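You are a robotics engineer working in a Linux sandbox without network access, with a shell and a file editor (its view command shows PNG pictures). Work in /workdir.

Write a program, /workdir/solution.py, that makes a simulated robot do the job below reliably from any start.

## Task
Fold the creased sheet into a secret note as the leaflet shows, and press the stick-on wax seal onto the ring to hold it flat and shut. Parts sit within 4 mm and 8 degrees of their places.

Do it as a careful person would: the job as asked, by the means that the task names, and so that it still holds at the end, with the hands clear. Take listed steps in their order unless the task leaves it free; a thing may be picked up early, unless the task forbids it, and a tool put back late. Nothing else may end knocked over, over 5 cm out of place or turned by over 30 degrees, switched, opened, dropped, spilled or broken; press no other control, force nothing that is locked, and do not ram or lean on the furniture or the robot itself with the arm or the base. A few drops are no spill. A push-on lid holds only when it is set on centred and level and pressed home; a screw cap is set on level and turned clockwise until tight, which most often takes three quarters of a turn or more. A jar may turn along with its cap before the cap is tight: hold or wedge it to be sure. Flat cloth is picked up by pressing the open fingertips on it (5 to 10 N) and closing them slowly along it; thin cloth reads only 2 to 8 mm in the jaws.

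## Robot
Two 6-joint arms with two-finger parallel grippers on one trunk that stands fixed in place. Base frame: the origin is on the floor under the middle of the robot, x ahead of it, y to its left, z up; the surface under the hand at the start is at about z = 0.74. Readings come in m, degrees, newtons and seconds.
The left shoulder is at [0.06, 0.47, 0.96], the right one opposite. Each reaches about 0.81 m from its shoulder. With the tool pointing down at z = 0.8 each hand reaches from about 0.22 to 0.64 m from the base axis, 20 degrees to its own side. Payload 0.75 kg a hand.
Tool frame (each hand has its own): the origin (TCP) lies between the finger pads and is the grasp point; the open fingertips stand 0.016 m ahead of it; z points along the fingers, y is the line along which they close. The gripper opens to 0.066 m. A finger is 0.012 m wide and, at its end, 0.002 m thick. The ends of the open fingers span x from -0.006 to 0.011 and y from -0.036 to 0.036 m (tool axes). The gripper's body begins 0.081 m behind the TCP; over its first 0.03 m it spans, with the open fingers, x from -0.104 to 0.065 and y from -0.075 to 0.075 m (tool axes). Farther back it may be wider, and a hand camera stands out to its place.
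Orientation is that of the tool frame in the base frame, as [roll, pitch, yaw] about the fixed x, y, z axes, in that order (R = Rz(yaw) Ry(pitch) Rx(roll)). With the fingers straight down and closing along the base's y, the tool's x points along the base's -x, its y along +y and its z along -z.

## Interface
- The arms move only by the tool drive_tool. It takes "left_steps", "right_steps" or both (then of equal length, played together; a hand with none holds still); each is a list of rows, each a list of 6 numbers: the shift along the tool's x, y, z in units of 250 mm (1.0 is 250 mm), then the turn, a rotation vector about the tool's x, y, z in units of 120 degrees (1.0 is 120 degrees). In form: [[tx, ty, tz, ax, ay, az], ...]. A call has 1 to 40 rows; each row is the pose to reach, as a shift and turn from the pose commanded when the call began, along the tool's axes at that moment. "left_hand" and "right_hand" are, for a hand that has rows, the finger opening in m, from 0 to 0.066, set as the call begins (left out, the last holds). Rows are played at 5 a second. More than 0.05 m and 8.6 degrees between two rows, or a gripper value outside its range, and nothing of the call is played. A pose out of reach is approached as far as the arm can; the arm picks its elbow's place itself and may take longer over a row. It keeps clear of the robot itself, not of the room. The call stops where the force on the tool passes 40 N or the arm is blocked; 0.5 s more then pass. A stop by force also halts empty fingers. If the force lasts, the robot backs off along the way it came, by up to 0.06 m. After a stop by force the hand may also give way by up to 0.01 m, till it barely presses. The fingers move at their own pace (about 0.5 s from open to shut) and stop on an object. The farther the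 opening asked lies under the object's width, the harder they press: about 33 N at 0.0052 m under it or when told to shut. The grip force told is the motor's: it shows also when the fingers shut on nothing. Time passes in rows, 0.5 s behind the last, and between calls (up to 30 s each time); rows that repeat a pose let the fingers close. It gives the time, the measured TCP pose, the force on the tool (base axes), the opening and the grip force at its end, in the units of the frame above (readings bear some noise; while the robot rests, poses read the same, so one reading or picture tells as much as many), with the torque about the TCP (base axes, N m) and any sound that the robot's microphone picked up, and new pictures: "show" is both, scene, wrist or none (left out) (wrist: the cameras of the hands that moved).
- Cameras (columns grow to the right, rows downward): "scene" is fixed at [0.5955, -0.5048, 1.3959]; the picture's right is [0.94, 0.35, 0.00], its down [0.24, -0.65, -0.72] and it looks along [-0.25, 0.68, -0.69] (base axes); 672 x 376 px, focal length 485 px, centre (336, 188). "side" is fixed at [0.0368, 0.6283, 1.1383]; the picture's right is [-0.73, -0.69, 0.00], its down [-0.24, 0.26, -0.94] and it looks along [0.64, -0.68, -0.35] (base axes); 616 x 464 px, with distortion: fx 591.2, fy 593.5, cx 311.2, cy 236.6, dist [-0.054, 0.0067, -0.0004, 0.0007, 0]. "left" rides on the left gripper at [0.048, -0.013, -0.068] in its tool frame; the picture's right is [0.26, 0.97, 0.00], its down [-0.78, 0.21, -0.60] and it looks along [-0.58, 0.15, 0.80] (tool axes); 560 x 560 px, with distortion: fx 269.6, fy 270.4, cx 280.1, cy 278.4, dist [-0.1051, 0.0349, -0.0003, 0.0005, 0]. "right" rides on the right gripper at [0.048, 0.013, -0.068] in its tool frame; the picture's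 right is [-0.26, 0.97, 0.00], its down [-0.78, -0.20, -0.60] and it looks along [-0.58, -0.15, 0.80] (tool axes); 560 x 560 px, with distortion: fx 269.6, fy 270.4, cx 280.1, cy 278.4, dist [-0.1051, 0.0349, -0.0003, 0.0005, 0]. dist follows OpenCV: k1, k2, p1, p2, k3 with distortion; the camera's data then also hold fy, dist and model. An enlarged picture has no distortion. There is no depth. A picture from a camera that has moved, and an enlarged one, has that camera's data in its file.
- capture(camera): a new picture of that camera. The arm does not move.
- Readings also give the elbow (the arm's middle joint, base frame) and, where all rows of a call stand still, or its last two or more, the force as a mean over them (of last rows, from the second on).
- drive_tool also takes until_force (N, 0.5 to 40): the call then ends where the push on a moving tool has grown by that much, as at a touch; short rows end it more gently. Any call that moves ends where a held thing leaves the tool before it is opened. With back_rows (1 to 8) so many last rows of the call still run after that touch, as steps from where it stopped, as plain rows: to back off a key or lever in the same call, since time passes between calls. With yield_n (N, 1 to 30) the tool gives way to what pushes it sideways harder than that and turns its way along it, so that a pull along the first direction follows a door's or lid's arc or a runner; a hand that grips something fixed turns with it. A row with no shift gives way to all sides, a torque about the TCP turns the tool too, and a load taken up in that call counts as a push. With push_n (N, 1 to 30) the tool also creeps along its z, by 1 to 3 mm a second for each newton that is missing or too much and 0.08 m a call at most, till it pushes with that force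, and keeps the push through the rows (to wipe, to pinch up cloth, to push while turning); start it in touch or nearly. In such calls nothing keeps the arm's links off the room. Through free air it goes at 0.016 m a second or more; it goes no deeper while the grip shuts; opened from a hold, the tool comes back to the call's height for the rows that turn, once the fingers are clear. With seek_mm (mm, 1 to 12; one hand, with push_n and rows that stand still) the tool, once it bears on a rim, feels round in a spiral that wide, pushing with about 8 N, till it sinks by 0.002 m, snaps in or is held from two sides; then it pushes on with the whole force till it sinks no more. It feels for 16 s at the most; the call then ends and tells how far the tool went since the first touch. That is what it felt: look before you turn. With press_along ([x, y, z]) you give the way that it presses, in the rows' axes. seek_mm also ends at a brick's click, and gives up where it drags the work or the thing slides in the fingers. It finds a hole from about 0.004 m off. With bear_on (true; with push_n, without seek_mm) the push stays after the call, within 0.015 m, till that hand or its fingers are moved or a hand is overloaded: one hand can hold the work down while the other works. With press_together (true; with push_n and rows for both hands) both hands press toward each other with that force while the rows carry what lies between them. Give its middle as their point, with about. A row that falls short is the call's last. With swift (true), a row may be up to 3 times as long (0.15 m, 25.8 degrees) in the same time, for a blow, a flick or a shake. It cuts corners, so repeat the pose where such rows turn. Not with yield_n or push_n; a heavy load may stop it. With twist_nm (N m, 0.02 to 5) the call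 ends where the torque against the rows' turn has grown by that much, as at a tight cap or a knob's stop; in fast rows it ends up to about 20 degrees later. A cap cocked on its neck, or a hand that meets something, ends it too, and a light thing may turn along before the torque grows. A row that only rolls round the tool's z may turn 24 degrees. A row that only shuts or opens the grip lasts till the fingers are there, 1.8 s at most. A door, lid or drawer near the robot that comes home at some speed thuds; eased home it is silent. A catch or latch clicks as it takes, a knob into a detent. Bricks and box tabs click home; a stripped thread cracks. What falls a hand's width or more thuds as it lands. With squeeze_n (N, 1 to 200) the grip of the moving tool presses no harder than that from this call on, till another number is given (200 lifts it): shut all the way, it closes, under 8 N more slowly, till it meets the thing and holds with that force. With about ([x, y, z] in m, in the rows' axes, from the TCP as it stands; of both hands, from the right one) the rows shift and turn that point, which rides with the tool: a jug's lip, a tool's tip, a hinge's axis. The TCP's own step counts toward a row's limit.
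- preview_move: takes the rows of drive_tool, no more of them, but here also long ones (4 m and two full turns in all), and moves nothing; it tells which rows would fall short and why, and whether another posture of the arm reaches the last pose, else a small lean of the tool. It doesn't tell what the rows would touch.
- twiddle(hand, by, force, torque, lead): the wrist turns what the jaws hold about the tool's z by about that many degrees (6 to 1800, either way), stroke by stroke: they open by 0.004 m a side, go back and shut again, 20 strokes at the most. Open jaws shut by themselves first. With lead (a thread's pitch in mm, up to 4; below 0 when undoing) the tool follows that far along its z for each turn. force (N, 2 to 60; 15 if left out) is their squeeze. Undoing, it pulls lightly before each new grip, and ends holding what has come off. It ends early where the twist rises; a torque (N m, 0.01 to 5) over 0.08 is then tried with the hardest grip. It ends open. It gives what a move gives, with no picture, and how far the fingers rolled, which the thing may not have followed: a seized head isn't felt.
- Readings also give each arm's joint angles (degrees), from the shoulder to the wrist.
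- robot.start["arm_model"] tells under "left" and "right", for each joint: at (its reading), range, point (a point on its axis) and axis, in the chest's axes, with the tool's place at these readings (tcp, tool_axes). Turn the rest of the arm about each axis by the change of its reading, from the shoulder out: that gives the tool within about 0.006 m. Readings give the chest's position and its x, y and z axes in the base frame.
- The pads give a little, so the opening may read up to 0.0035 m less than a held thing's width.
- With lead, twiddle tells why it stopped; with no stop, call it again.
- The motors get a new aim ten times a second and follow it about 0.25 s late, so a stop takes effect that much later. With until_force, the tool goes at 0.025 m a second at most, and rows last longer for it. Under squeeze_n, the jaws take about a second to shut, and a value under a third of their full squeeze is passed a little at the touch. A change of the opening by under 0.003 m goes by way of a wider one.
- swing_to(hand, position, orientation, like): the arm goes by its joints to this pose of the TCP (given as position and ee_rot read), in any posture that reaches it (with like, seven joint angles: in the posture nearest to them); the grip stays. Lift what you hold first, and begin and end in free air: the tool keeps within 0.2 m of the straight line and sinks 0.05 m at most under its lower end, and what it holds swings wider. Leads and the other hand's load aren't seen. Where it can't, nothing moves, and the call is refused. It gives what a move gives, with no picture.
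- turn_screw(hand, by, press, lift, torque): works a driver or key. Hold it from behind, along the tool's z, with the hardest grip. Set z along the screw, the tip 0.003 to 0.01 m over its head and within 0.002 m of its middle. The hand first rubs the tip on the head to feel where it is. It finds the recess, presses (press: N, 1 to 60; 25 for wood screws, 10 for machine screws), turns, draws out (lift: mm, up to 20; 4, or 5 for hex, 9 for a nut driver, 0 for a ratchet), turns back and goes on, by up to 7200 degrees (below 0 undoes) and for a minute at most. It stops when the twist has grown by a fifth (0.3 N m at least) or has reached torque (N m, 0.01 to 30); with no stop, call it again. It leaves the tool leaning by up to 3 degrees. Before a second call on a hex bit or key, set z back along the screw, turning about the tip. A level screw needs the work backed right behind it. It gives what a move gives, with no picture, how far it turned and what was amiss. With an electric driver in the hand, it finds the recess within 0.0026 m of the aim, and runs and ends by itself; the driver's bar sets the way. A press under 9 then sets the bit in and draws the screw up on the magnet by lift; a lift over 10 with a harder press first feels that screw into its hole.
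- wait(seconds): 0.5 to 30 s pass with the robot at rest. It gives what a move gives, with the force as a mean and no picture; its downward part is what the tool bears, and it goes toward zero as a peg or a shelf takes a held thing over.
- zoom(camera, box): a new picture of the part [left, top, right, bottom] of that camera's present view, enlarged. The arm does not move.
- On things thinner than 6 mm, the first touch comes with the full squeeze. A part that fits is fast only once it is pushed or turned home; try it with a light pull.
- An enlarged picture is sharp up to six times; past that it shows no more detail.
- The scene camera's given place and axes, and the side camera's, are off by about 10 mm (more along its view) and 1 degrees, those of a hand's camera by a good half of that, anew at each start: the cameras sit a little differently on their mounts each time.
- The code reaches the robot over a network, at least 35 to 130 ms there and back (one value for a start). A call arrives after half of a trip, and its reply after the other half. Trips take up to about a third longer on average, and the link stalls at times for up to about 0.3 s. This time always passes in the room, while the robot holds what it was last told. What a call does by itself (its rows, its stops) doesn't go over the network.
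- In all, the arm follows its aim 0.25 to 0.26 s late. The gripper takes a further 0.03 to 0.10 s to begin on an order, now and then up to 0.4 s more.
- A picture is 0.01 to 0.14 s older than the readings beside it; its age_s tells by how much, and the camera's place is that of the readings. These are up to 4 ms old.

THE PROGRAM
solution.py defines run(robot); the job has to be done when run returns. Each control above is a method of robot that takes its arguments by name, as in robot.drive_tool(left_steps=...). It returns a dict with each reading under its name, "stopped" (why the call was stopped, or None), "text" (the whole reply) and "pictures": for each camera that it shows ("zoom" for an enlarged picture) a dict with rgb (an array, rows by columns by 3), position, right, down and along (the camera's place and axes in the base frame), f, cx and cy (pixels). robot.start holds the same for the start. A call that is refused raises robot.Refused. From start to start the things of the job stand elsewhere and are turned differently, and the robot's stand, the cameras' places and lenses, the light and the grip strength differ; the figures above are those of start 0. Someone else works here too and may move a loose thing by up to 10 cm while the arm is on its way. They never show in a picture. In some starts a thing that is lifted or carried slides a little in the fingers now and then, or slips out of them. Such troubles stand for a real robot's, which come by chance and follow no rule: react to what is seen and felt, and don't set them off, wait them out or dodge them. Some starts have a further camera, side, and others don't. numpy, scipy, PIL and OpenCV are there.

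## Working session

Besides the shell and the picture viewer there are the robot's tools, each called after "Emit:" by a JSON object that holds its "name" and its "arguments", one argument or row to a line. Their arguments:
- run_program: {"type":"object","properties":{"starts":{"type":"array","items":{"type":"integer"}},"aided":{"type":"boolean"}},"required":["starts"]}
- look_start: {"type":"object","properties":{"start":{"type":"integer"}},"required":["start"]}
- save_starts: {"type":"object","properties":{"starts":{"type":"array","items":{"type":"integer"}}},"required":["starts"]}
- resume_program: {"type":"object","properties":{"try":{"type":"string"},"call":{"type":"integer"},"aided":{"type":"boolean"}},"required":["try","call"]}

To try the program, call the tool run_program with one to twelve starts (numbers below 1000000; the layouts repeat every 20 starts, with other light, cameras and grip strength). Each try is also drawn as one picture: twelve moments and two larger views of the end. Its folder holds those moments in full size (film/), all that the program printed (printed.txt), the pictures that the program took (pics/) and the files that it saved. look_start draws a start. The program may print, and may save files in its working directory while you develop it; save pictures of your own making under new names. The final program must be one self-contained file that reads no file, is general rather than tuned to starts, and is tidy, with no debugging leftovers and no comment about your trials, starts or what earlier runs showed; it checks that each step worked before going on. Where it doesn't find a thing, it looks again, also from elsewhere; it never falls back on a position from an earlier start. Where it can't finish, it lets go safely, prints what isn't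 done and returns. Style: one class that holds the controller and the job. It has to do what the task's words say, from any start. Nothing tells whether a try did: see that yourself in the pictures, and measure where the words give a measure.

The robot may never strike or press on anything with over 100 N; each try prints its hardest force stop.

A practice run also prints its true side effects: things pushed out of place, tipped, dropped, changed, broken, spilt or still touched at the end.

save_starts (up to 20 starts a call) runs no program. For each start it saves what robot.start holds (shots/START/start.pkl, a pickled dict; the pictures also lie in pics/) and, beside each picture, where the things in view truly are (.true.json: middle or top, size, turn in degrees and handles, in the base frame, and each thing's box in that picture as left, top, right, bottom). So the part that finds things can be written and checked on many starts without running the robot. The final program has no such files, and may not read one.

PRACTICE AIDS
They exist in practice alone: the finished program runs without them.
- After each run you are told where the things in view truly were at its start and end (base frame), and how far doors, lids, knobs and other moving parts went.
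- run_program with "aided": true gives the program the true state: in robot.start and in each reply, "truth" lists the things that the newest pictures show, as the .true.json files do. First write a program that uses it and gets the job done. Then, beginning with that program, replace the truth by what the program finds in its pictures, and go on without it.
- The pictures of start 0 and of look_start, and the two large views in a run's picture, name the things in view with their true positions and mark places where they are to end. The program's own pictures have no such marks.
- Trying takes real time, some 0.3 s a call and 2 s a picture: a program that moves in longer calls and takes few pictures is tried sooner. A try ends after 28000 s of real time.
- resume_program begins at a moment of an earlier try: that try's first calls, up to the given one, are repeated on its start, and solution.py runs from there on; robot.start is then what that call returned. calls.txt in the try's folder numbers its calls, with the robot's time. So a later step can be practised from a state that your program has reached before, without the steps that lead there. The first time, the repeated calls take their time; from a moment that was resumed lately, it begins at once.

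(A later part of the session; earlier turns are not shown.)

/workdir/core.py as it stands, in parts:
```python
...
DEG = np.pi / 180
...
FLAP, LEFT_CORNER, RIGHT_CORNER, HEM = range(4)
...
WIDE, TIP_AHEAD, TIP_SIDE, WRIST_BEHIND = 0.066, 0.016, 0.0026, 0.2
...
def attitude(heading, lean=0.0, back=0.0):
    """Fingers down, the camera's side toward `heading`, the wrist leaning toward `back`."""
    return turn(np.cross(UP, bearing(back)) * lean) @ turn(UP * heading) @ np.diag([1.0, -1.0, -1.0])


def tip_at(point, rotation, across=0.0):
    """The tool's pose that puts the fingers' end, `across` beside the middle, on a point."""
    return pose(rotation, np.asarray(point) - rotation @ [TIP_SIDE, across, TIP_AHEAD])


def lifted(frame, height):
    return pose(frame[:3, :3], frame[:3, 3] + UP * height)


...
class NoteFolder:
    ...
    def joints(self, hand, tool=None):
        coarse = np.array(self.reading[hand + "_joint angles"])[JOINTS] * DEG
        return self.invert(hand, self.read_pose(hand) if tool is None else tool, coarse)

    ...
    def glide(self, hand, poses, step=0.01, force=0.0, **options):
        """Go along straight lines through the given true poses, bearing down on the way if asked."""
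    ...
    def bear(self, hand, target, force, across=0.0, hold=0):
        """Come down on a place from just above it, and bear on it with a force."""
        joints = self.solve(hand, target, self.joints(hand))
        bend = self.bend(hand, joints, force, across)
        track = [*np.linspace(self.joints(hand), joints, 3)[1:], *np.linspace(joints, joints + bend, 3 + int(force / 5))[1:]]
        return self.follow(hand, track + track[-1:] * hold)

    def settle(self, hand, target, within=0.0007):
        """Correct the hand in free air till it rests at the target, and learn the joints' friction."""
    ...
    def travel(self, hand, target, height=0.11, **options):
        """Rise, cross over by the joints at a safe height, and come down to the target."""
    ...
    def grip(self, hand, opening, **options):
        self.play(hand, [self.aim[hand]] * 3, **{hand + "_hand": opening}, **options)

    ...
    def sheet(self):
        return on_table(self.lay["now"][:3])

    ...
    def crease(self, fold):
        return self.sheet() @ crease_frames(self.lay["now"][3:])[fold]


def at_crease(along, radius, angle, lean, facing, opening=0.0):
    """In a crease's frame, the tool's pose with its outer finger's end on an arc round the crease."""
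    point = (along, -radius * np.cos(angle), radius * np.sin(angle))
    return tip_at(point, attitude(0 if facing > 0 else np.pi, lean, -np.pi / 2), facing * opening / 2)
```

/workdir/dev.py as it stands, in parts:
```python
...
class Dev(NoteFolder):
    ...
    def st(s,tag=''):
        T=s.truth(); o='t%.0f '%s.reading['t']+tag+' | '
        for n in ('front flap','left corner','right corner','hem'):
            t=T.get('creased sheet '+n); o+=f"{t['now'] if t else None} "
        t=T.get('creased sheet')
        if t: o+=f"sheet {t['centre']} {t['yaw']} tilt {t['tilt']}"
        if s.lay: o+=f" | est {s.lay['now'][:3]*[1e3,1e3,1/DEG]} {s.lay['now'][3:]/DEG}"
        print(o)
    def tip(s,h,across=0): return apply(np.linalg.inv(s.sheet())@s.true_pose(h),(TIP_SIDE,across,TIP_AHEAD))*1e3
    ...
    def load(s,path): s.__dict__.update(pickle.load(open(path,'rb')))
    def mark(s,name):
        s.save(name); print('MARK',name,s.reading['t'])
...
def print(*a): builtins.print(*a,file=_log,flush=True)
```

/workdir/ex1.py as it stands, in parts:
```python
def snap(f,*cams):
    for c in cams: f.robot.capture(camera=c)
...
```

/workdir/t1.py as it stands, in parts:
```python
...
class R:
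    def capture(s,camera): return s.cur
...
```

```bash
cd /workdir && sed -n 1,420p core.py
```

```text
"""Fold a creased sheet into a secret note and close it with a stick-on seal."""
import cv2
import numpy as np
from scipy.spatial.transform import Rotation

DEG = np.pi / 180
TABLE = 0.74
UP = np.array([0.0, 0.0, 1.0])

# The sheet's frame: X along the long creases, Y from the flap toward the hem.
HALF_LENGTH, HALF_MIDDLE, HEM_WIDTH, FLAP_WIDTH, CORNER_LEG = 0.1397, 0.046, 0.055, 0.069, 0.065
SEAL_RADIUS, SEAL_THICKNESS, RING_FROM_CREASE = 0.023, 0.004, 0.037
FLAP, LEFT_CORNER, RIGHT_CORNER, HEM = range(4)
FRESH_ANGLES = np.array([17.8, 16.0, 16.0, 19.9]) * DEG

# The arms: the six moving joints, their stiffness (N m/rad) and their dead band from friction.
JOINTS = [0, 1, 3, 4, 5, 6]
STIFFNESS = np.array([43.0, 265.0, 227.0, 10.0, 37.0, 10.0])
DEAD_BAND = np.array([0.12, 0.85, 0.5, 0.28, 0.35, 0.25]) * DEG
SAG_PER_NM = 0.145 * DEG
WIDE, TIP_AHEAD, TIP_SIDE, WRIST_BEHIND = 0.066, 0.016, 0.0026, 0.2

# How far each arm may be off (six joints, its base, its camera's mount), and a single picture's pose.
HANDS = ("left", "right")
ARM_SPREAD = np.r_[np.array([1.5, 1.5, 1.5, 3, 2, 2]) * DEG, [0.006] * 3, [0.9 * DEG] * 3,
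                   0.004, 0.004, 0.009, [0.6 * DEG] * 3]
PICTURE_SPREAD = np.r_[[0.0004] * 3, [0.1 * DEG] * 3]


class Trouble(Exception):
    """A step that cannot be completed."""


def turn(vector):
    return cv2.Rodrigues(np.asarray(vector, float))[0]


def turn_vector(matrix):
    return Rotation.from_matrix(matrix).as_rotvec()


def pose(rotation=np.eye(3), position=(0, 0, 0)):
    out = np.eye(4)
    out[:3, :3], out[:3, 3] = rotation, position
    return out


def nudge(six):
    return pose(turn(six[3:]), six[:3])


def apply(frame, points):
    return np.asarray(points) @ frame[:3, :3].T + frame[:3, 3]


def unit(vectors):
    return vectors / (np.linalg.norm(vectors, axis=-1, keepdims=True) + 1e-12)


def wrap(angle):
    return (angle + np.pi) % (2 * np.pi) - np.pi


def bearing(azimuth):
    return np.array([np.cos(azimuth), np.sin(azimuth), 0.0])


def on_table(place):
    return pose(turn(UP * place[2]), (place[0], place[1], TABLE))


def attitude(heading, lean=0.0, back=0.0):
    """Fingers down, the camera's side toward `heading`, the wrist leaning toward `back`."""
    return turn(np.cross(UP, bearing(back)) * lean) @ turn(UP * heading) @ np.diag([1.0, -1.0, -1.0])


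def tip_at(point, rotation, across=0.0):
    """The tool's pose that puts the fingers' end, `across` beside the middle, on a point."""
    return pose(rotation, np.asarray(point) - rotation @ [TIP_SIDE, across, TIP_AHEAD])


def lifted(frame, height):
    return pose(frame[:3, :3], frame[:3, 3] + UP * height)


def between(start, end, step, step_turn=6 * DEG):
    """Poses on the straight way from start (left out) to end."""
    spin = turn_vector(start[:3, :3].T @ end[:3, :3])
    shift = end[:3, 3] - start[:3, 3]
    count = int(max(np.linalg.norm(shift) / step, np.linalg.norm(spin) / step_turn)) + 1
    return [pose(start[:3, :3] @ turn(spin * t), start[:3, 3] + shift * t) for t in np.arange(1, count + 1) / count]


def project(picture, points):
    """Pixel indices of points given in the camera's frame."""
    depth = np.maximum(points[..., 2], 1e-3)
    x, y = points[..., 0] / depth, points[..., 1] / depth
    k = picture.get("dist", np.zeros(5))
    r2 = np.minimum(x * x + y * y, 4)
    gain = 1 + k[0] * r2 + k[1] * r2 * r2
    u = x * gain + 2 * k[2] * x * y + k[3] * (r2 + 2 * x * x)
    v = y * gain + k[2] * (r2 + 2 * y * y) + 2 * k[3] * x * y
    return np.stack([picture["cx"] + picture["f"] * u, picture["cy"] + picture.get("fy", picture["f"]) * v], -1) - 0.5


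def camera_pose(picture):
    u, _, v = np.linalg.svd(np.array([picture["right"], picture["down"], picture["along"]]).T)
    return pose(u @ v, picture["position"])


def sample(image, pixels):
    """The image's values at any array of pixel positions; zero outside it."""
    flat = np.clip(pixels.reshape(-1, 2), -9, 9999).astype("f4")
    padded = np.pad(flat, ((0, -len(flat) % 1024 or 1024), (0, 0))).reshape(-1, 1024, 2)
    values = cv2.remap(image, padded, None, cv2.INTER_LINEAR).reshape(-1, *image.shape[2:])
    return values[:len(flat)].reshape(*pixels.shape[:-1], *image.shape[2:])


def greenness(rgb):
    return (rgb[..., 1] - (rgb[..., 0] + rgb[..., 2]) / 2) / (rgb[..., 1] + 8)


def crease_frames(angles):
    """For each crease its frame: origin in its middle, x along it, its unfolded panel toward -y, z up."""
    flap = pose(position=(0, -HALF_MIDDLE, 0))
    flap_back = flap @ nudge([0, 0, 0, -angles[FLAP], 0, 0]) @ nudge([0, 0, 0, 0, np.pi, 0])
    corners = [flap_back @ nudge([-side * (HALF_LENGTH - CORNER_LEG / 2), CORNER_LEG / 2 - FLAP_WIDTH, 0,
                                  0, 0, -side * np.pi / 4]) for side in (-1, 1)]
    return [flap, *corners, nudge([0, HALF_MIDDLE, 0, 0, 0, np.pi])]


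def panel_frames(angles):
    return [frame @ nudge([0, 0, 0, -angle, 0, 0]) for frame, angle in zip(crease_frames(angles), angles)]


def panels(angles):
    """The outlines of flap, left corner, right corner, hem and middle, in the sheet's frame."""
    a, b, c = HALF_LENGTH, HALF_LENGTH - CORNER_LEG, CORNER_LEG / np.sqrt(2)
    stub = CORNER_LEG - FLAP_WIDTH
    corner = [(-c, 0), (0, -c), (c, 0)]
    shapes = [[(-a, 0), (-a, stub), (-b, -FLAP_WIDTH), (b, -FLAP_WIDTH), (a, stub), (a, 0)], corner, corner,
              [(-a, 0), (-a, -HEM_WIDTH), (a, -HEM_WIDTH), (a, 0)],
              [(-a, -HALF_MIDDLE), (a, -HALF_MIDDLE), (a, HALF_MIDDLE), (-a, HALF_MIDDLE)]]
    return [np.array(shape) @ frame[:3, :2].T + frame[:3, 3]
            for shape, frame in zip(shapes, panel_frames(angles) + [np.eye(4)])]


def edge_weights(spacing):
    """Matrices that turn the panels' stacked vertices into points along their edges and the edges' ways."""
    shapes = panels(FRESH_ANGLES)
    vertices = np.vstack(shapes)
    pick, points, ways, first = np.eye(len(vertices)), [], [], 0
    for shape in shapes:
        for i in range(len(shape)):
            a, b = pick[first + i], pick[first + (i + 1) % len(shape)]
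            count = int(np.linalg.norm((b - a) @ vertices) / spacing)
            points += [a + (b - a) * (k + 0.5) / count for k in range(count)]
            ways += [b - a] * count
        first += len(shape)
    return np.array(points), np.array(ways)


EDGE_POINTS, EDGE_WAYS = edge_weights(0.004)


def finger_lines(opening):
    """The edges of the fingers that a hand's camera sees against the room, in the tool's frame."""
    lines = np.array([[(7.5, 0, 16), (-2.2, 0, 16)], [(-2.2, 0, 16), (-18.5, 4.5, -30)],
                      [(7.5, 2.35, 16), (13.8, 15.76, -15)]]) * 1e-3 + [0, opening / 2, 0]
    return np.concatenate([lines, lines * [1, -1, 1]])


def normals(picture, points, ways):
    """Pixels of points in the camera's frame and the unit normals of the edges through them."""
    pixels = project(picture, points)
    return pixels, unit(project(picture, points + unit(ways) * 1e-4) - pixels)[:, ::-1] * [1, -1]


def find_steps(image, pixels, outward, reach, judge):
    """Search along each normal for the strongest step that `judge` accepts; gives its pixel and success."""
    offsets = np.arange(-reach - 4, reach + 4.01, 0.5)
    profiles = sample(image, pixels[:, None] + offsets[:, None] * outward[:, None])
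    middle = np.arange(8, len(offsets) - 8)
    level, accepted = judge(profiles, middle - 7, middle + 7)
    strength = np.where(accepted, level[:, middle - 2] - level[:, middle + 2], 0)
    around = middle[strength.argmax(1), None] + np.arange(-4, 4)
    weight = np.take_along_axis(np.maximum(-np.diff(level), 0), around, 1) ** 2
    shift = (weight * (offsets[around] + 0.25)).sum(1) / (weight.sum(1) + 1e-9)
    return pixels + shift[:, None] * outward, strength.max(1) > 10


def paper_to_table(profiles, inner, outer):
    level, green = (profiles[..., 0] + profiles[..., 2]) / 2, greenness(profiles)
    return level, ((green[:, outer] > green[:, inner] + 0.06) & (green[:, outer] > 0.1) & (green[:, inner] < 0.09)
                   & (level[:, inner] > 60) & (level[:, inner] > 1.25 * level[:, outer]))


def finger_to_room(profiles, inner, outer):
    return -profiles, (profiles[:, inner] < 80) & (profiles[:, inner] > 0) & (profiles[:, outer] > 1.5 * profiles[:, inner] + 20)


def slopes(function, x):
    value = function(x)
    return value, np.array([function(x + step) - value for step in np.eye(len(x)) * 1e-6]).T * 1e6


def refine(residuals, guess, spread, scale, rounds=3):
    """Robust least squares with a prior around zero; gives the solution, its residuals and weighted slopes."""
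    prior = np.diag(np.asarray(spread) ** -2.0)
    for _ in range(rounds):
        miss, slope = slopes(residuals, guess)
        weight = 1 / (scale ** 2 + miss ** 2)
        guess = guess - np.linalg.solve(prior + slope.T @ (slope * weight[:, None]), prior @ guess + slope.T @ (weight * miss))
    return guess, residuals(guess), slope * np.sqrt(weight)[:, None]


def condense(slope, miss, scale, noise):
    """Boil pixel residuals down to a few whitened rows, allowing for noise that all of them share."""
    basis, rows = np.linalg.qr(slope)
    white = np.linalg.inv(np.linalg.cholesky(np.eye(len(rows)) + (rows * noise ** 2) @ rows.T))
    return white @ rows, white @ basis.T @ (miss / np.hypot(scale, miss))


def unnudge(frame):
    return np.r_[frame[:3, 3], cv2.Rodrigues(frame[:3, :3])[0][:, 0] if np.trace(frame[:3, :3]) < 2.99
                 else (frame[[2, 0, 1], [1, 2, 0]] - frame[[1, 2, 0], [2, 0, 1]]) / 2]


class NoteFolder:
    def __init__(self, robot):
        self.robot = robot
        self.reading = robot.start
        self.links, self.mount, self.aim, self.goal, self.lag, self.way = {}, {}, {}, {}, {}, {}
        for hand in HANDS:
            model = robot.start["arm_model"][hand]
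            chest = np.array(robot.start["chest position"])
            u, _, v = np.linalg.svd(np.array(model["tool_axes"]).T)
            self.links[hand] = {"axes": unit(np.array(model["axis"])[JOINTS]),
                                "points": np.array(model["point"])[JOINTS] + chest,
                                "at": np.array(model["at"])[JOINTS] * DEG,
                                "range": np.array(model["range"])[JOINTS] * DEG,
                                "tool": pose(u @ v, np.array(model["tcp"]) + chest)}
            self.mount[hand] = np.linalg.inv(self.read_pose(hand)) @ camera_pose(robot.start["pictures"][hand])
            self.lag[hand] = {1: -DEAD_BAND.copy(), -1: DEAD_BAND.copy()}
            self.way[hand] = np.ones(6)
        self.errors = {hand: np.zeros(18) for hand in HANDS}
        self.finger_fits, self.sightings, self.lays = {hand: [] for hand in HANDS}, [], []
        self.lay = None

    # ---- kinematics ----

    def read_pose(self, hand):
        rotation = Rotation.from_euler("xyz", self.reading[hand + "_ee_rot"], degrees=True).as_matrix()
        return pose(rotation, self.reading[hand + "_position"])

    def shoulder(self, hand):
        return self.links[hand]["points"][1]

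    def chain(self, hand, joints):
        """The joints' axes, points on them and the tool's pose, as the motors tell them."""
        links = self.links[hand]
        rotation, shift, axes, points = np.eye(3), np.zeros(3), [], []
        for axis, point, angle in zip(links["axes"], links["points"], joints - links["at"]):
            axes.append(rotation @ axis)
            points.append(rotation @ point + shift)
            rotation = rotation @ turn(axis * angle)
            shift = points[-1] - rotation @ point
        return np.array(axes), np.array(points), pose(rotation, shift) @ links["tool"]

    def invert(self, hand, target, joints):
        for _ in range(40):
            axes, points, tool = self.chain(hand, joints)
            miss = np.r_[target[:3, 3] - tool[:3, 3], turn_vector(target[:3, :3] @ tool[:3, :3].T)]
            if np.abs(miss).max() < 1e-6:
                return joints
            slope = np.vstack([np.cross(axes, tool[:3, 3] - points).T, axes.T])
            step = np.linalg.solve(slope.T @ slope + 1e-7 * np.eye(6), slope.T @ miss)
            joints = joints + step * min(1, 0.3 / np.abs(step).max())
        raise Trouble(f"the {hand} arm cannot reach {target[:3, 3].round(3)}")

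    def joints(self, hand, tool=None):
        coarse = np.array(self.reading[hand + "_joint angles"])[JOINTS] * DEG
        return self.invert(hand, self.read_pose(hand) if tool is None else tool, coarse)

    def base_error(self, hand, errors):
        centre = self.shoulder(hand)
        return pose(position=centre) @ nudge(errors[6:12]) @ pose(position=-centre)

    def true_pose(self, hand, joints=None, errors=None):
        """Where the tool truly is, by the estimate of the arm's errors."""
        joints = self.joints(hand) if joints is None else joints
        errors = self.errors[hand] if errors is None else errors
        return self.base_error(hand, errors) @ self.chain(hand, joints + errors[:6])[2]

    def true_camera(self, hand, joints, errors):
        return self.true_pose(hand, joints, errors) @ self.mount[hand] @ nudge(errors[12:18])

    def solve(self, hand, target, near=None):
        """The joint readings that truly put the tool at a pose, in the posture near the given one."""
        errors = self.errors[hand]
        target = np.linalg.inv(self.base_error(hand, errors)) @ target
        if near is not None:
            return self.invert(hand, target, near + errors[:6]) - errors[:6]
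        seed = np.array([50, 20, 90, 0, 70, 0]) * DEG
        seed[5] = turn_vector(self.chain(hand, seed)[2][:3, :3].T @ target[:3, :3])[2]
        seed[5] *= np.sign(self.links[hand]["axes"][5] @ self.links[hand]["tool"][:3, 2])
        joints = self.invert(hand, target, seed) - errors[:6]
        joints[5] = wrap(joints[5])
        return joints

    def sag(self, hand, joints):
        axes, points, tool = self.chain(hand, joints)
        masses = [(0.8, (points[1] + points[2]) / 2, 1), (0.7, (points[2] + points[4]) / 2, 2),
                  (0.9, apply(tool, (-0.012, 0, -0.125)), 5)]
        torque = sum(np.cross(centre - points, -9.81 * mass * UP) * (np.arange(6) <= last)[:, None]
                     for mass, centre, last in masses)
        return SAG_PER_NM * (axes * torque).sum(1)

    # ---- motion ----

    def sync(self, hand):
        """Make the commanded pose a known one: the pose where the hand stands."""
        joints = self.joints(hand)
        self.reading = self.robot.swing_to(hand=hand, position=self.reading[hand + "_position"],
                                           orientation=self.reading[hand + "_ee_rot"],
                                           like=self.reading[hand + "_joint angles"])
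        self.aim[hand], self.goal[hand] = joints, self.joints(hand)

    def play(self, hand, aims, **options):
        """Command a series of joint positions; True if all of them were played."""
        rows = [self.chain(hand, self.aim[hand])[2]]
        for aim in aims:
            rows += between(rows[-1], self.chain(hand, aim)[2], 0.045, 8 * DEG)
        while len(rows) > 1:
            relative = [np.linalg.inv(rows[0]) @ row for row in rows[1:21]]
            steps = [np.r_[row[:3, 3] / 0.25, turn_vector(row[:3, :3]) / (120 * DEG)].tolist() for row in relative]
            self.reading = self.robot.drive_tool(**{hand + "_steps": steps}, **options)
            if self.reading["stopped"] or "out of reach" in self.reading["text"]:
                self.aim[hand] = self.goal[hand] = self.joints(hand)
                print("STOP", hand, self.reading["stopped"], self.reading["text"][-300:])
                return False
            rows = rows[len(steps):]
        self.aim[hand] = aims[-1]
        return True

    def aim_for(self, hand, joints, way):
        """The command at which joints that come the given way stop at these readings."""
        return joints - self.sag(hand, joints) - np.where(way > 0, self.lag[hand][1], self.lag[hand][-1])

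    def follow(self, hand, track, **options):
        """Go through a series of joint readings, with sag and friction allowed for."""
        aims = []
        for joints in track:
            moved = np.abs(joints - self.goal[hand]) > 0.04 * DEG
            self.way[hand] = np.where(moved, np.sign(joints - self.goal[hand]), self.way[hand])
            self.goal[hand] = np.where(moved, joints, self.goal[hand])
            aims.append(self.aim_for(hand, joints, self.way[hand]))
        return self.play(hand, aims, **options)

    def bend(self, hand, joints, force, across=0.0):
        """How far the soft joints must be led on for the fingers' end to bear down with a force."""
        axes, points, tool = self.chain(hand, joints)
        return (axes * np.cross(apply(tool, (TIP_SIDE, across, TIP_AHEAD)) - points, -force * UP)).sum(1) / STIFFNESS

    def glide(self, hand, poses, step=0.01, force=0.0, **options):
        """Go along straight lines through the given true poses, bearing down on the way if asked."""
        joints = self.joints(hand)
        last, track = self.true_pose(hand, joints), []
        for target in poses:
            for waypoint in between(last, target, step, min(7 * DEG, step * 8)):
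                joints = self.solve(hand, waypoint, joints)
                track.append(joints + self.bend(hand, joints, force))
            last = target
        return self.follow(hand, track, **options)

    def bear(self, hand, target, force, across=0.0, hold=0):
        """Come down on a place from just above it, and bear on it with a force."""
        joints = self.solve(hand, target, self.joints(hand))
        bend = self.bend(hand, joints, force, across)
        track = [*np.linspace(self.joints(hand), joints, 3)[1:], *np.linspace(joints, joints + bend, 3 + int(force / 5))[1:]]
        return self.follow(hand, track + track[-1:] * hold)

    def settle(self, hand, target, within=0.0007):
        """Correct the hand in free air till it rests at the target, and learn the joints' friction."""
        for _ in range(6):
            joints = self.joints(hand)
            if np.linalg.norm((self.true_pose(hand, joints) - target)[:3, 3]) < within:
                break
            goal = self.solve(hand, target, joints)
            way = np.sign(goal - joints)
            wanted = np.abs(goal - joints) > np.array([0.04, 0.04, 0.04, 0.1, 0.1, 0.3]) * DEG
            aim = np.where(wanted, self.aim_for(hand, goal, way), self.aim[hand])
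            if not self.play(hand, [(self.aim[hand] + aim) / 2, aim]):
                break
            miss = np.clip(self.joints(hand) - goal, -0.3 * DEG, 0.3 * DEG)
            for sign in (1, -1):
                self.lag[hand][sign] += 0.7 * miss * (wanted & (way == sign))
            self.way[hand] = np.where(wanted, way, self.way[hand])
        self.goal[hand] = self.joints(hand)
        return np.linalg.norm((self.true_pose(hand) - target)[:3, 3])

    def travel(self, hand, target, height=0.11, **options):
        """Rise, cross over by the joints at a safe height, and come down to the target."""
        joints = self.joints(hand)
        here = self.true_pose(hand, joints)
        ends = [lifted(end, max(0, TABLE + height - end[2, 3])) for end in (here, target)]
        track = []
        for waypoint in between(here, ends[0], 0.02):
            track.append(self.solve(hand, waypoint, track[-1] if track else joints))
        goal = self.solve(hand, ends[1])
        count = int(np.max(np.abs(goal - track[-1]) / (np.array([3, 3, 3, 6, 6, 7]) * DEG))) + 1
        track += list(np.linspace(track[-1], goal, count + 1)[1:])
        for waypoint in between(ends[1], target, 0.015):
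            track.append(self.solve(hand, waypoint, track[-1]))
        return self.follow(hand, track, **options)

    def grip(self, hand, opening, **options):
        self.play(hand, [self.aim[hand]] * 3, **{hand + "_hand": opening}, **options)

    # ---- sight ----
```

```bash
cd /workdir && sed -n 420,660p core.py; cat dev.py ex1.py b.sh lg.sh mont.py last.sh
```

```text
    # ---- sight ----

    def shoot(self, hand):
        picture = dict(self.robot.capture(camera=hand)["pictures"][hand])
        picture["image"] = picture["rgb"].astype("f4")
        picture["hand"] = hand
        picture["joints"] = self.joints(hand, camera_pose(picture) @ np.linalg.inv(self.mount[hand]))
        return picture

    def view(self, picture):
        """The transform from the room into the frame of the picture's camera."""
        hand = picture["hand"]
        return np.linalg.inv(self.true_camera(hand, picture["joints"], self.errors[hand]))

    def sheet(self):
        return on_table(self.lay["now"][:3])

    def new_lay(self, values, spread):
        """Begin a new estimate of the sheet's place (x, y, turn) and its four fold angles."""
        self.lay = {"now": np.array(values), "prior": np.array(values), "spread": np.array(spread)}
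        self.lays.append(self.lay)

    def sighting_miss(self, sighting, x):
        camera = self.true_camera(sighting["hand"], sighting["joints"], x[:18])
        offset = unnudge(sighting["view"] @ np.linalg.inv(on_table(x[18:21])) @ camera)
        return sighting["rows"] @ np.r_[offset, x[21:] - sighting["angles"]] + sighting["rest"]

    def adjust(self, rounds=2):
        """Fit the arms' errors and every lay of the sheet to all pictures so far."""
        parts = [self.errors[hand] for hand in HANDS] + [lay["now"] for lay in self.lays]
        prior = np.concatenate([np.zeros(36)] + [lay["prior"] for lay in self.lays])
        spread = np.concatenate([ARM_SPREAD] * 2 + [lay["spread"] for lay in self.lays])
        for _ in range(rounds):
            x = np.concatenate(parts)
            information, pull = np.diag(spread ** -2.0), (x - prior) / spread ** 2
            terms = []
            for hand, fits in self.finger_fits.items():
                if fits:
                    at, rows, rest = min(fits, key=lambda fit: sum(np.linalg.norm(fit[0] - other[0]) for other in fits))
                    terms.append((18 * HANDS.index(hand) + np.arange(12, 18), rows @ (self.errors[hand][12:] - at) + rest, rows, 1))
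            for sighting in self.sightings:
                indices = np.r_[18 * HANDS.index(sighting["hand"]) + np.arange(18), 36 + 7 * sighting["lay"] + np.arange(7)]
                miss, slope = slopes(lambda v: self.sighting_miss(sighting, v), x[indices])
                fresh = "strain" not in sighting
                sighting["strain"] = miss @ miss
                terms.append((indices, miss, slope, 1 if fresh else 1 / (1 + miss @ miss / 40)))
            for indices, miss, slope, weight in terms:
                information[np.ix_(indices, indices)] += weight * slope.T @ slope
                pull[indices] += weight * slope.T @ miss
            x -= np.linalg.solve(information, pull)
            for part, values in zip(parts, np.split(x, np.cumsum([len(part) for part in parts]))):
                part[:] = values
        self.covariance = np.linalg.inv(information)

    def fit_fingers(self, picture):
        """Find the camera's mount from the outline of the open fingers."""
        hand, image = picture["hand"], picture["image"].max(2)
        lines = finger_lines(WIDE)
        spans = [np.linspace(0.25, 0.8, 8), np.linspace(0.08, 1, 24), np.linspace(0.08, 1, 24)] * 2
        points = np.vstack([a + t[:, None] * (b - a) for (a, b), t in zip(lines, spans)])
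        ways = np.vstack([[b - a] * len(t) for (a, b), t in zip(lines, spans)])
        inside = np.sign(points[:, 1:2]) * [0, WIDE / 2 + 0.003, 0]

        def edges(errors):
            view = np.linalg.inv(self.mount[hand] @ nudge(errors))
            pixels, outward = normals(picture, apply(view, points), ways @ view[:3, :3].T)
            return pixels, outward * np.sign(((pixels - project(picture, apply(view, inside))) * outward).sum(1))[:, None]

        shifts = np.mgrid[-15:15.1:1.5, -15:15.1:1.5, -30:30.1:3].reshape(3, -1).T * 1e-3
        outward = edges(np.zeros(6))[1]
        pixels = project(picture, apply(np.linalg.inv(self.mount[hand]), points) - shifts[:, None])
        dark = cv2.GaussianBlur((image < 72).astype("f4"), (0, 0), 2)
        score = (sample(dark, pixels - 4 * outward) - sample(dark, pixels + 4 * outward)).mean(1)
        guess = np.r_[shifts[score.argmax()], 0, 0, 0]
        for reach in (10, 6, 3, 2):
            pixels, outward = edges(guess)
            found, good = find_steps(image, pixels, outward, reach, finger_to_room)
            guess, miss, slope = refine(lambda x: ((edges(x)[0] - found) * outward).sum(1)[good],
                                        guess, ARM_SPREAD[12:], reach / 3)
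        if (np.abs(miss) < 0.7).sum() >= 70:
            self.finger_fits[hand].append((guess, *condense(slope, miss, reach / 3, PICTURE_SPREAD / 2)))

    def search_sheet(self, picture, reach, turn_reach):
        """The sheet's place that best explains the paper and table in a picture, and its score."""
        image, view = picture["image"], self.view(picture)
        green = greenness(image)
        paper = cv2.GaussianBlur(((green < 0.09) & (image.min(2) > 90)).astype("f4") - (green > 0.12), (0, 0), 2)
        outline = np.vstack(panels(self.lay["now"][3:]))
        hull = outline[cv2.convexHull(outline[:, :2].astype("f4"), returnPoints=False)[:, 0]]
        closed = np.vstack([hull, hull[:1]])
        run = np.r_[0, np.linalg.norm(np.diff(closed, axis=0), axis=1).cumsum()]
        rim = np.array([np.interp((np.arange(40) + 0.5) / 40 * run[-1], run, column) for column in closed.T]).T
        outward = unit(np.cross(np.roll(rim, -1, 0) - np.roll(rim, 1, 0), UP))
        place = self.lay["now"][:3]
        for span, turn_span, step in ((reach, turn_reach, 0.012), (0.012, 6 * DEG, 0.004)):
            probes = np.vstack([rim - outward * step, rim + outward * step])
            steps = np.arange(-span, span + 1e-9, step)
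            shifts = np.array([(x, y, 0) for x in steps for y in steps])
            best = []
            for spin in np.arange(-turn_span, turn_span + 1e-9, step * 8):
                points = apply(view @ on_table(place + UP * spin), probes) + (shifts @ view[:3, :3].T)[:, None]
                seen = sample(paper, project(picture, points))
                score = (seen[:, :40] - seen[:, 40:]).mean(1) / 2
                best.append((score.max(), place + shifts[score.argmax()] + UP * spin))
            score, place = max(best, key=lambda entry: entry[0])
        return place, score

    def fit_sheet(self, picture, place, angle_spread, reaches=(14, 8, 4, 3)):
        """Fit the camera's pose and the fold angles to the sheet's outline, beginning at a rough place."""
        image, first_view, first_angles = picture["image"], self.view(picture) @ on_table(place), self.lay["now"][3:].copy()
        spread = np.r_[[0.015] * 3, [3 * DEG] * 3, angle_spread * np.ones(4)]

        def shapes(x):
            view = np.linalg.inv(nudge(x[:6])) @ first_view
            return [apply(view, shape) for shape in panels(first_angles + x[6:])]

        guess = np.zeros(10)
        for reach in reaches:
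            outlines = shapes(guess)
            points = EDGE_POINTS @ np.vstack(outlines)
            pixels, outward = normals(picture, points, EDGE_WAYS @ np.vstack(outlines))
            cover = np.zeros(image.shape[:2], "f4")
            for outline in outlines:
                ring = np.linspace(outline, np.roll(outline, -1, 0), 24, endpoint=False, axis=1).reshape(-1, 3)
                cv2.fillPoly(cover, [np.clip(project(picture, ring[ring[:, 2] > 0.01]), -3000, 3000).round().astype("i4")], 1)
            side = (sample(cover, pixels - 3 * outward) - sample(cover, pixels + 3 * outward)).round()
            outward = outward * side[:, None]
            found, good = find_steps(image, pixels, outward, reach, paper_to_table)
            shown = (side != 0) & (points[:, 2] > 0.03) & (np.abs(pixels - 280) < 270).all(1)
            good &= shown
            if good.sum() < 25:
                return None

            def residuals(x):
                return ((project(picture, EDGE_POINTS[good] @ np.vstack(shapes(x))) - found[good]) * outward[good]).sum(1)

            guess, miss, _ = refine(residuals, guess, spread, reach / 5)
        first_view, first_angles = np.linalg.inv(nudge(guess[:6])) @ first_view, first_angles + guess[6:]
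        miss, slope = slopes(residuals, np.zeros(10))
        rows, rest = condense(slope / np.hypot(0.6, miss)[:, None], miss, 0.6, np.r_[PICTURE_SPREAD, [0.1 * DEG] * 4])
        inner, outer = sample(image, pixels - 4 * outward), sample(image, pixels + 4 * outward)
        close = np.zeros(len(good), bool)
        close[good] = np.abs(miss) < 0.8
        wrong = shown & ((greenness(inner) > 0.12) | (good & ~close))
        self.dbg = (pixels, shown, close, wrong)
        return {"hand": picture["hand"], "joints": picture["joints"], "view": first_view, "angles": first_angles,
                "rows": rows, "rest": rest, "lay": len(self.lays) - 1, "count": close.sum(),
                "share": close.sum() / (close.sum() + wrong.sum()), "miss": np.median(np.abs(miss))}

    def surprise(self, sighting):
        """How badly a sighting fits the present estimate, in squared standard deviations."""
        indices = np.r_[18 * HANDS.index(sighting["hand"]) + np.arange(18), 36 + 7 * sighting["lay"] + np.arange(7)]
        miss, slope = slopes(lambda x: self.sighting_miss(sighting, x), np.r_[self.errors[sighting["hand"]], self.lay["now"]])
        return miss @ np.linalg.solve(np.eye(len(miss)) + slope @ self.covariance[np.ix_(indices, indices)] @ slope.T, miss)

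    def disturbed(self, shift=0.02, bend=2 * DEG, place=None):
        """The sheet may have been moved or bent."""
        values = self.lay["now"].copy()
        if place is not None:
            values[:3] = place
        self.new_lay(values, np.r_[shift, shift, shift * 8, bend * np.ones(4)])
        self.adjust(1)

    def look(self, hand, picture=None):
        """Take in a picture of the sheet; False if the sheet is not recognised in it."""
        picture = picture or self.shoot(hand)
        angle_spread = np.sqrt(np.diag(self.covariance)[-4:]) + 1 * DEG
        for reach, turn_reach in ((0, 0), (0.048, 18 * DEG), (0.144, 48 * DEG)):
            place = self.search_sheet(picture, reach, turn_reach)[0] if reach else self.lay["now"][:3]
            sighting = self.fit_sheet(picture, place, angle_spread)
            if sighting and sighting["share"] > 0.85 and sighting["count"] > 50:
                break
        else:
            return False
        if self.surprise(sighting) > 60:
            self.disturbed(0.05, place=place)
            sighting["lay"] = len(self.lays) - 1
        self.sightings.append(sighting)
        self.adjust(3)
        return True

    def viewpoint(self, hand, centre, heading, lean, back, distance=0.15):
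        """A pose within reach whose camera looks at a point; the azimuths count from the shoulder's."""
        home = self.shoulder(hand) - centre
        azimuth, side = np.arctan2(home[1], home[0]), 1 if hand == "left" else -1
        rotation = attitude(azimuth + side * heading * DEG, lean * DEG, azimuth + side * back * DEG)
        target = pose(rotation, centre - rotation @ [0.02, 0, distance])
        target[2, 3] = max(target[2, 3], TABLE + 0.12)
        while np.linalg.norm(apply(target, (0, 0, -WRIST_BEHIND)) - self.shoulder(hand)) > 0.55:
            target[:3, 3] += 0.005 * bearing(azimuth)
        return target

    def park(self, hand):
        side = 1 if hand == "left" else -1
        self.travel(hand, pose(attitude(np.pi), (0.32, side * 0.31, TABLE + 0.22)))

    def find_sheet(self):
        self.new_lay(np.r_[0.42, 0.12, 0, FRESH_ANGLES], np.r_[0.2, 0.2, 3, [1 * DEG] * 4])
        for x, y, heading in ((0.42, 0.13, 150), (0.36, 0.05, 200), (0.38, 0.24, 100), (0.44, 0.1, 30)):
            self.travel("left", pose(attitude(heading * DEG), (x, y, TABLE + 0.24)))
            picture = self.shoot("left")
            self.fit_fingers(picture)
            self.adjust()
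            place = self.search_sheet(picture, 0.2, np.pi / 2)[0]
            options = [(self.fit_sheet(picture, place + UP * spin, 1 * DEG), spin) for spin in (0, np.pi)]
            options = sorted(((sighting["share"], spin) for sighting, spin in options if sighting and sighting["count"] > 70))
            if options and options[-1][0] > 0.88 and (len(options) == 1 or options[0][0] < options[-1][0] - 0.08):
                self.lay["now"][:3] = self.lay["prior"][:3] = place + UP * options[-1][1]
                self.adjust()
                if self.look("left", picture):
                    return
        raise Trouble("the sheet was not found")

    def calibrate(self, hand):
        """Look at the sheet from several postures, to learn where this arm truly goes."""
        for heading, lean, back in ((110, 25, 50), (50, 0, 0), (20, 35, -45), (-40, 20, -50), (-110, 30, -30), (-20, 15, 40)):
            self.travel(hand, self.viewpoint(hand, self.sheet()[:3, 3], heading, lean, back))
            picture = self.shoot(hand)
            if len(self.finger_fits[hand]) < 5:
                self.fit_fingers(picture)
            self.look(hand, picture)

    def crease(self, fold):
        return self.sheet() @ crease_frames(self.lay["now"][3:])[fold]


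def at_crease(along, radius, angle, lean, facing, opening=0.0):
    """In a crease's frame, the tool's pose with its outer finger's end on an arc round the crease."""
    point = (along, -radius * np.cos(angle), radius * np.sin(angle))
    return tip_at(point, attitude(0 if facing > 0 else np.pi, lean, -np.pi / 2), facing * opening / 2)


# ======== dev ========
import pickle,time
np.set_printoptions(precision=2,suppress=True,linewidth=170)
class Dev(NoteFolder):
    def __init__(s,robot,real=None):
        if real is None: return NoteFolder.__init__(s,robot)
        class R: start=robot
        NoteFolder.__init__(s,R); s.robot=real; s.reading=real.start
    def truth(s):
        return {t['name']:t for t in (s.reading.get('truth') or [])}
    def st(s,tag=''):
        T=s.truth(); o='t%.0f '%s.reading['t']+tag+' | '
        for n in ('front flap','left corner','right corner','hem'):
            t=T.get('creased sheet '+n); o+=f"{t['now'] if t else None} "
        t=T.get('creased sheet')
        if t: o+=f"sheet {t['centre']} {t['yaw']} tilt {t['tilt']}"
        if s.lay: o+=f" | est {s.lay['now'][:3]*[1e3,1e3,1/DEG]} {s.lay['now'][3:]/DEG}"
        print(o)
    def tip(s,h,across=0): return apply(np.linalg.inv(s.sheet())@s.true_pose(h),(TIP_SIDE,across,TIP_AHEAD))*1e3
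    def look(s,hand,picture=None):
        n=len(s.lays); a=s.tip(hand); ok=NoteFolder.look(s,hand,picture); o=s.sightings[-1] if ok else None
        print('  look',hand,ok and 'n %d share %.2f miss %.2f strain %.1f'%(o['count'],o['share'],o['miss'],o['strain']),'dtip',s.tip(hand)-a,'NEWLAY' if len(s.lays)>n else '',(s.joints(hand)/DEG).round())
        return ok
    def save(s,name):
        pickle.dump({k:v for k,v in s.__dict__.items() if k not in('robot','reading')},open(name+'.pkl','wb'))
    def load(s,path): s.__dict__.update(pickle.load(open(path,'rb')))
    def mark(s,name):
        s.save(name); print('MARK',name,s.reading['t'])
import builtins
_log=open('log.txt','w')
def print(*a): builtins.print(*a,file=_log,flush=True)
def snap(f,*cams):
    for c in cams: f.robot.capture(camera=c)
def run(robot):
    f=Dev(robot)
    for h in HANDS: f.sync(h)
    f.park('right'); f.find_sheet(); f.calibrate('left'); f.st('cal'); f.park('left'); f.calibrate('right'); f.park('right'); f.mark('cal')
    h='left'; yaw=f.lay['now'][2]; fold=FLAP if abs(wrap(yaw+np.pi/2))<0.5 else HEM
    C=f.crease(fold); r=0.044 if fold==FLAP else 0.037
    out=np.arctan2(-C[1,1],-C[0,1]); spin=wrap(-yaw)
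    facing=min((1,-1),key=lambda s:abs(wrap(out+s*np.pi/2+spin/2-128*DEG)))
    P=lambda a,up=0:lifted(at_crease(0,r,a*DEG,(90-a)*DEG,facing),up)
    T=C@P(45); T0=C@pose(position=(0,-0.03,0))@P(45)
    f.travel(h,lifted(T0,0.0)); print(f.settle(h,T0,0.0015),f.joints(h)/DEG); f.glide(h,[T],0.005); f.st('in'); snap(f,h,'scene')
    f.grip(h,0); f.st('shut'); print(f.reading['left_gripper_width'],f.reading['left_grasp_force']); snap(f,h,'scene')
    goal=np.array([0.37,0.10 if fold==FLAP else 0.17,yaw+spin]); start=f.lay['now'][:3].copy(); rel=np.linalg.inv(f.sheet())@C
    a,up=(90,0.004) if fold==FLAP else (65,0.025)
    f.glide(h,[C@P(b,up*(b-45)/(a-45)) for b in np.linspace(45,a,5)[1:]],0.008); f.st('up'); snap(f,h,'scene')
    for t in ((.25,.5),(.75,1)):
        f.glide(h,[on_table(start+(goal-start)*k)@rel@P(a,up) for k in t],0.01); f.st('carry')
    C=on_table(goal)@rel
    if fold==HEM: f.glide(h,[C@P(50,0.002)],0.008)
    snap(f,h,'scene'); f.grip(h,WIDE); f.st('open')
    if fold==HEM: f.glide(h,[C@pose(position=(0,-0.03,0))@P(50,0.002)],0.008)
    f.glide(h,[lifted(f.true_pose(h),0.06)]); f.disturbed(0.02,0.3,goal); f.travel(h,f.viewpoint(h,f.sheet()[:3,3],50,0,0)); f.look(h); f.st('after'); f.mark('turned')
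#!/bin/bash
cat core.py dev.py $1 > solution.py; python3 -m py_compile solution.py
#!/bin/bash
n=$(ls -d runs/* | tail -1 | cut -c6-8); for d in runs/${n}_*; do echo "== $d"; cat $d/log.txt | tail -${1:-100} | cut -c1-${2:-190}; done
import sys
from PIL import Image, ImageDraw
def mont(files,out,cols=3,w=640):
    ims=[Image.open(f).convert('RGB') for f in files]
    ims=[i.resize((w,int(i.height*w/i.width)),Image.LANCZOS) for i in ims]
    rows=[ims[i:i+cols] for i in range(0,len(ims),cols)]
    H=sum(max(i.height for i in r) for r in rows)
    W=Image.new('RGB',(w*cols,H)); y=0;k=0
    for r in rows:
        for j,i in enumerate(r):
            W.paste(i,(j*w,y)); ImageDraw.Draw(W).text((j*w+3,y+3),files[k].split('/')[-1][:-4],fill=(255,255,0)); k+=1
        y+=max(i.height for i in r)
    W.save(out)
if __name__=='__main__':
    mont(sys.argv[3:],'pics/m.png',int(sys.argv[1]),int(sys.argv[2]))
#!/bin/bash
# last.sh cols width pattern
d=$(ls -d runs/* | tail -1); python3 mont.py $1 $2 $(ls $d/pics/*.png | grep -v 000_ | grep -E "$3")
```

View /workdir/start0/pics/000_scene.png

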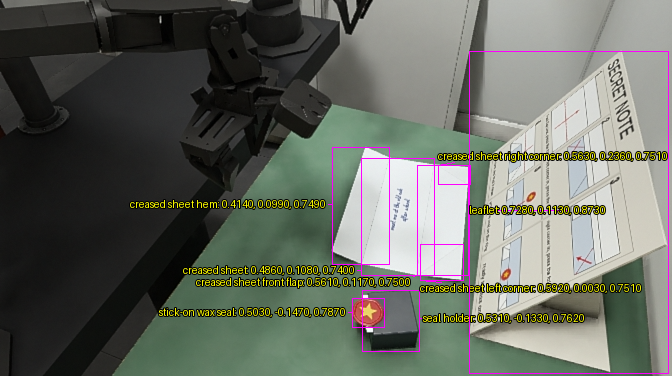

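```bash
cd /workdir && cat > ex2.py <<'E'
def run(robot):
    f=Dev(pickle.load(open('/workdir/shots/9/start.pkl','rb')),robot); f.load('/workdir/runs/019_start9/turned.pkl'); f.st('start')
    S=f.sheet()
    H=S@tip_at((-0.07,0.034,0),attitude(np.pi,35*DEG,np.pi/2))
    f.grip('left',0)
    f.travel('left',lifted(H,0.012)); print(f.settle('left',lifted(H,0.004),0.0015),f.joints('left')/DEG); f.bear('left',H,8); f.st('held'); print(f.tip('left'))
    C=f.crease(FLAP); h='right'; along=0.05; facing=1
    P=lambda r,a,lean,o=WIDE,al=along:C@at_crease(al,r,a*DEG,lean*DEG,facing,o)
    T0=P(0.085,4,45)
    f.travel(h,lifted(T0,0.01)); print(f.settle(h,T0,0.0015),f.joints(h)/DEG); snap(f,'scene',h)
    f.glide(h,[P(0.045,7,45)],0.008); f.st('in')
    for seg in ((20,40,60),(80,100,120),(140,160,172)):
        f.glide(h,[P(0.044,a,max(20,63-a)) for a in seg],0.008); f.st('arc'); print(f.tip(h,facing*WIDE/2))
    snap(f,'scene',h); f.mark('over')
E
./b.sh ex2.py; tail -3 runs/019_start9/calls.txt; python3 - <<'E'
import json
for s in range(20):
    T={t['name']:t for t in json.load(open(f'/workdir/shots/{s}/pics/000_scene.true.json'))} if True else 0
    print(s,[(k,T[k].get('centre'),T[k].get('yaw')) for k in ('creased sheet','leaflet','seal holder') if k in T])
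E
```

```text
57 92.9 s drive_tool
58 96.3 s drive_tool
59 96.3 s captureTraceback (most recent call last):
  File "<stdin>", line 3, in <module>
TypeError: string indices must be integers, not 'str'
```

Emit:
{"name": "resume_program", "arguments": {
  "try": "019_start9",
  "call": 59,
  "aided": true
}}

```text
start 9: the program crashed; ended at 115 s after 8 calls; force stops 0; side effects: wj note is still touched; picture: runs/020_start9/film.png
truly, at the start (base frame, m): creased sheet middle [0.424, 0.106, 0.74], turned -24.0 degrees; stick-on wax seal middle [0.434, -0.175, 0.787], turned -71.0 degrees; creased sheet left corner middle [0.279, 0.069, 0.751], turned to -16.0 degrees (shut -180.0, open 0.0); creased sheet front flap middle [0.392, 0.036, 0.75], turned to 17.8 degrees (shut 180.0, open 0.0); creased sheet hem middle [0.453, 0.171, 0.749], turned to 19.9 degrees (shut 180.0, open 0.0); seal holder middle [0.464, -0.165, 0.762], turned -71.0 degrees; grooved post middle [0.365, -0.365, 0.785], turned 0.0 degrees; creased sheet right corner middle [0.492, -0.027, 0.751], turned to -16.0 degrees (shut -180.0, open 0.0); grooved post middle [0.43, -0.365, 0.785], turned 180.0 degrees; grooved post middle [0.365, -0.43, 0.785], turned -90.0 degrees; grooved post middle [0.43, -0.43, 0.785], turned -90.0 degrees
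truly, at the end (base frame, m): creased sheet middle [0.367, 0.169, 0.74], turned 0.0 degrees; stick-on wax seal middle [0.434, -0.175, 0.787], turned -71.0 degrees; creased sheet front flap middle [0.367, 0.093, 0.75], turned to 18.1 degrees (shut 180.0, open 0.0); creased sheet hem middle [0.367, 0.24, 0.752], turned to 25.9 degrees (shut 180.0, open 0.0); creased sheet right corner middle [0.484, 0.076, 0.751], turned to -14.3 degrees (shut -180.0, open 0.0); creased sheet left corner middle [0.249, 0.077, 0.751], turned to -14.4 degrees (shut -180.0, open 0.0); seal holder middle [0.464, -0.165, 0.762], turned -71.0 degrees; leaflet middle [0.804, -0.007, 0.873], turned -94.0 degrees; grooved post middle [0.43, -0.365, 0.785], turned 180.0 degrees; grooved post middle [0.365, -0.365, 0.785], turned 0.0 degrees
truly, parts that move: creased sheet left corner turns from -180 (shut) to 0 (open) degrees: -16 at the start, -16.2 to -10 on the way, -14.4 at the end; creased sheet front flap turns from 180 (shut) to 0 (open) degrees: 17.8 at the start, 16.6 to 21.3 on the way, 18.1 at the end; creased sheet hem turns from 180 (shut) to 0 (open) degrees: 19.9 at the start, 19.9 to 50.9 on the way, 25.9 at the end; creased sheet right corner turns from -180 (shut) to 0 (open) degrees: -16 at the start, -16.2 to -9.8 on the way, -14.3 at the end
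Traceback (most recent call last):
  File "solution.py", line 692, in run
    f.travel(h,lifted(T0,0.01)); print(f.settle(h,T0,0.0015),f.joints(h)/DEG); snap(f,'scene',h)
                                                                               ^^^^
NameError: name 'snap' is not defined
```

```bash
cd /workdir && cat >> dev.py <<'E'
def snap(f,*cams):
    for c in cams: f.robot.capture(camera=c)
def resume(robot,start,path):
    f=Dev(pickle.load(open(f'/workdir/shots/{start}/start.pkl','rb')),robot); f.load('/workdir/runs/'+path); f.st('start'); return f
E
./b.sh ex2.py; python3 - <<'E'
import json
d=json.load(open(f'/workdir/shots/0/pics/000_scene.true.json')); print(str(d)[:1500])
E
```

```text
{'time_s': 0.0, 'things': [{'name': 'creased sheet', 'centre': [0.486, 0.108, 0.74], 'size': [0.279, 0.092, 0.0], 'yaw': 97.0, 'tilt': 0, 'foot_top_z': [0.74, 0.74], 'box': [361, 158, 434, 275]}, {'name': 'stick-on wax seal', 'centre': [0.503, -0.147, 0.787], 'size': [0.046, 0.046, 0.004], 'yaw': -65.0, 'tilt': 0, 'foot_top_z': [0.785, 0.789], 'box': [352, 298, 384, 327]}, {'name': 'seal holder', 'centre': [0.531, -0.133, 0.762], 'size': [0.07, 0.073, 0.045], 'yaw': -65.0, 'tilt': 0, 'foot_top_z': [0.74, 0.785], 'box': [362, 290, 419, 351]}, {'name': 'grooved post', 'centre': [0.315, -0.365, 0.785], 'size': [0.02, 0.02, 0.09], 'yaw': 0.0, 'tilt': 0, 'foot_top_z': [0.74, 0.83]}, {'name': 'creased sheet hem', 'centre': [0.414, 0.099, 0.749], 'handles': [[0.397, 0.097, 0.756]], 'moves': 'turns', 'axis': [-0.12, 0.99, 0.0], 'pivot': [0.44, 0.103, 0.741], 'now': 19.9, 'shut_open': [180.0, 0.0], 'box': [332, 147, 389, 264]}, {'name': 'grooved post', 'centre': [0.38, -0.365, 0.785], 'size': [0.02, 0.02, 0.09], 'yaw': 180.0, 'tilt': 0, 'foot_top_z': [0.74, 0.83]}, {'name': 'creased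 sheet right corner', 'centre': [0.563, 0.236, 0.751], 'handles': [[0.578, 0.254, 0.749]], 'moves': 'turns', 'axis': [0.75, -0.62, 0.22], 'pivot': [0.553, 0.224, 0.751], 'now': -16.0, 'shut_open': [-180.0, 0.0], 'box': [438, 165, 470, 184]}, {'name': 'grooved post', 'centre': [0.315, -0.43, 0.785], 'size': [0.02, 0.02, 0.09], 'yaw': -90.0, 'tilt': 0, 'foot_top_z': [0.74, 0.83]}, {'name': 'creased sheet fron
```

Emit:
{"name": "resume_program", "arguments": {
  "try": "019_start9",
  "call": 59,
  "aided": true
}}

```text
start 9: the program crashed; ended at 117 s after 11 calls; force stops 0; side effects: wj note is still touched; wj note flap is still touched; picture: runs/021_start9/film.png
truly, at the start (base frame, m): creased sheet middle [0.424, 0.106, 0.74], turned -24.0 degrees; stick-on wax seal middle [0.434, -0.175, 0.787], turned -71.0 degrees; creased sheet left corner middle [0.279, 0.069, 0.751], turned to -16.0 degrees (shut -180.0, open 0.0); creased sheet front flap middle [0.392, 0.036, 0.75], turned to 17.8 degrees (shut 180.0, open 0.0); creased sheet hem middle [0.453, 0.171, 0.749], turned to 19.9 degrees (shut 180.0, open 0.0); seal holder middle [0.464, -0.165, 0.762], turned -71.0 degrees; grooved post middle [0.365, -0.365, 0.785], turned 0.0 degrees; creased sheet right corner middle [0.492, -0.027, 0.751], turned to -16.0 degrees (shut -180.0, open 0.0); grooved post middle [0.43, -0.365, 0.785], turned 180.0 degrees; grooved post middle [0.365, -0.43, 0.785], turned -90.0 degrees; grooved post middle [0.43, -0.43, 0.785], turned -90.0 degrees
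truly, at the end (base frame, m): creased sheet middle [0.367, 0.169, 0.74], turned 0.0 degrees; stick-on wax seal middle [0.434, -0.175, 0.787], turned -71.0 degrees; creased sheet front flap middle [0.366, 0.094, 0.751], turned to 19.4 degrees (shut 180.0, open 0.0); creased sheet hem middle [0.367, 0.24, 0.752], turned to 26.0 degrees (shut 180.0, open 0.0); creased sheet right corner middle [0.484, 0.076, 0.752], turned to -14.3 degrees (shut -180.0, open 0.0); creased sheet left corner middle [0.249, 0.078, 0.752], turned to -14.4 degrees (shut -180.0, open 0.0); seal holder middle [0.464, -0.165, 0.762], turned -71.0 degrees; leaflet middle [0.804, -0.007, 0.873], turned -94.0 degrees
truly, parts that move: creased sheet left corner turns from -180 (shut) to 0 (open) degrees: -16 at the start, -16 to -14.3 on the way, -14.4 at the end; creased sheet front flap turns from 180 (shut) to 0 (open) degrees: 17.8 at the start, 17.8 to 19.4 on the way, 19.4 at the end; creased sheet hem turns from 180 (shut) to 0 (open) degrees: 19.9 at the start, 19.9 to 26.1 on the way, 26 at the end; creased sheet right corner turns from -180 (shut) to 0 (open) degrees: -16 at the start, -16 to -14.2 on the way, -14.3 at the end
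Traceback (most recent call last):
  File "solution.py", line 699, in run
    f.glide(h,[P(0.044,a,max(20,63-a)) for a in seg],0.008); f.st('arc'); print(f.tip(h,facing*WIDE/2))
    ~~~~~~~^^^^^^^^^^^^^^^^^^^^^^^^^^^^^^^^^^^^^^^^^^^^^^^^
  File "solution.py", line 371, in glide
    joints = self.solve(hand, waypoint, joints)
  File "solution.py", line 303, in solve
    return self.invert(hand, target, near + errors[:6]) - errors[:6]
           ~~~~~~~~~~~^^^^^^^^^^^^^^^^^^^^^^^^^^^^^^^^^
  File "solution.py", line 279, in invert
    raise Trouble(f"the {hand} arm cannot reach {target[:3, 3].round(3)}")
<run_path>.Trouble: the right arm cannot reach [0.42 0.1  0.8 ]
```

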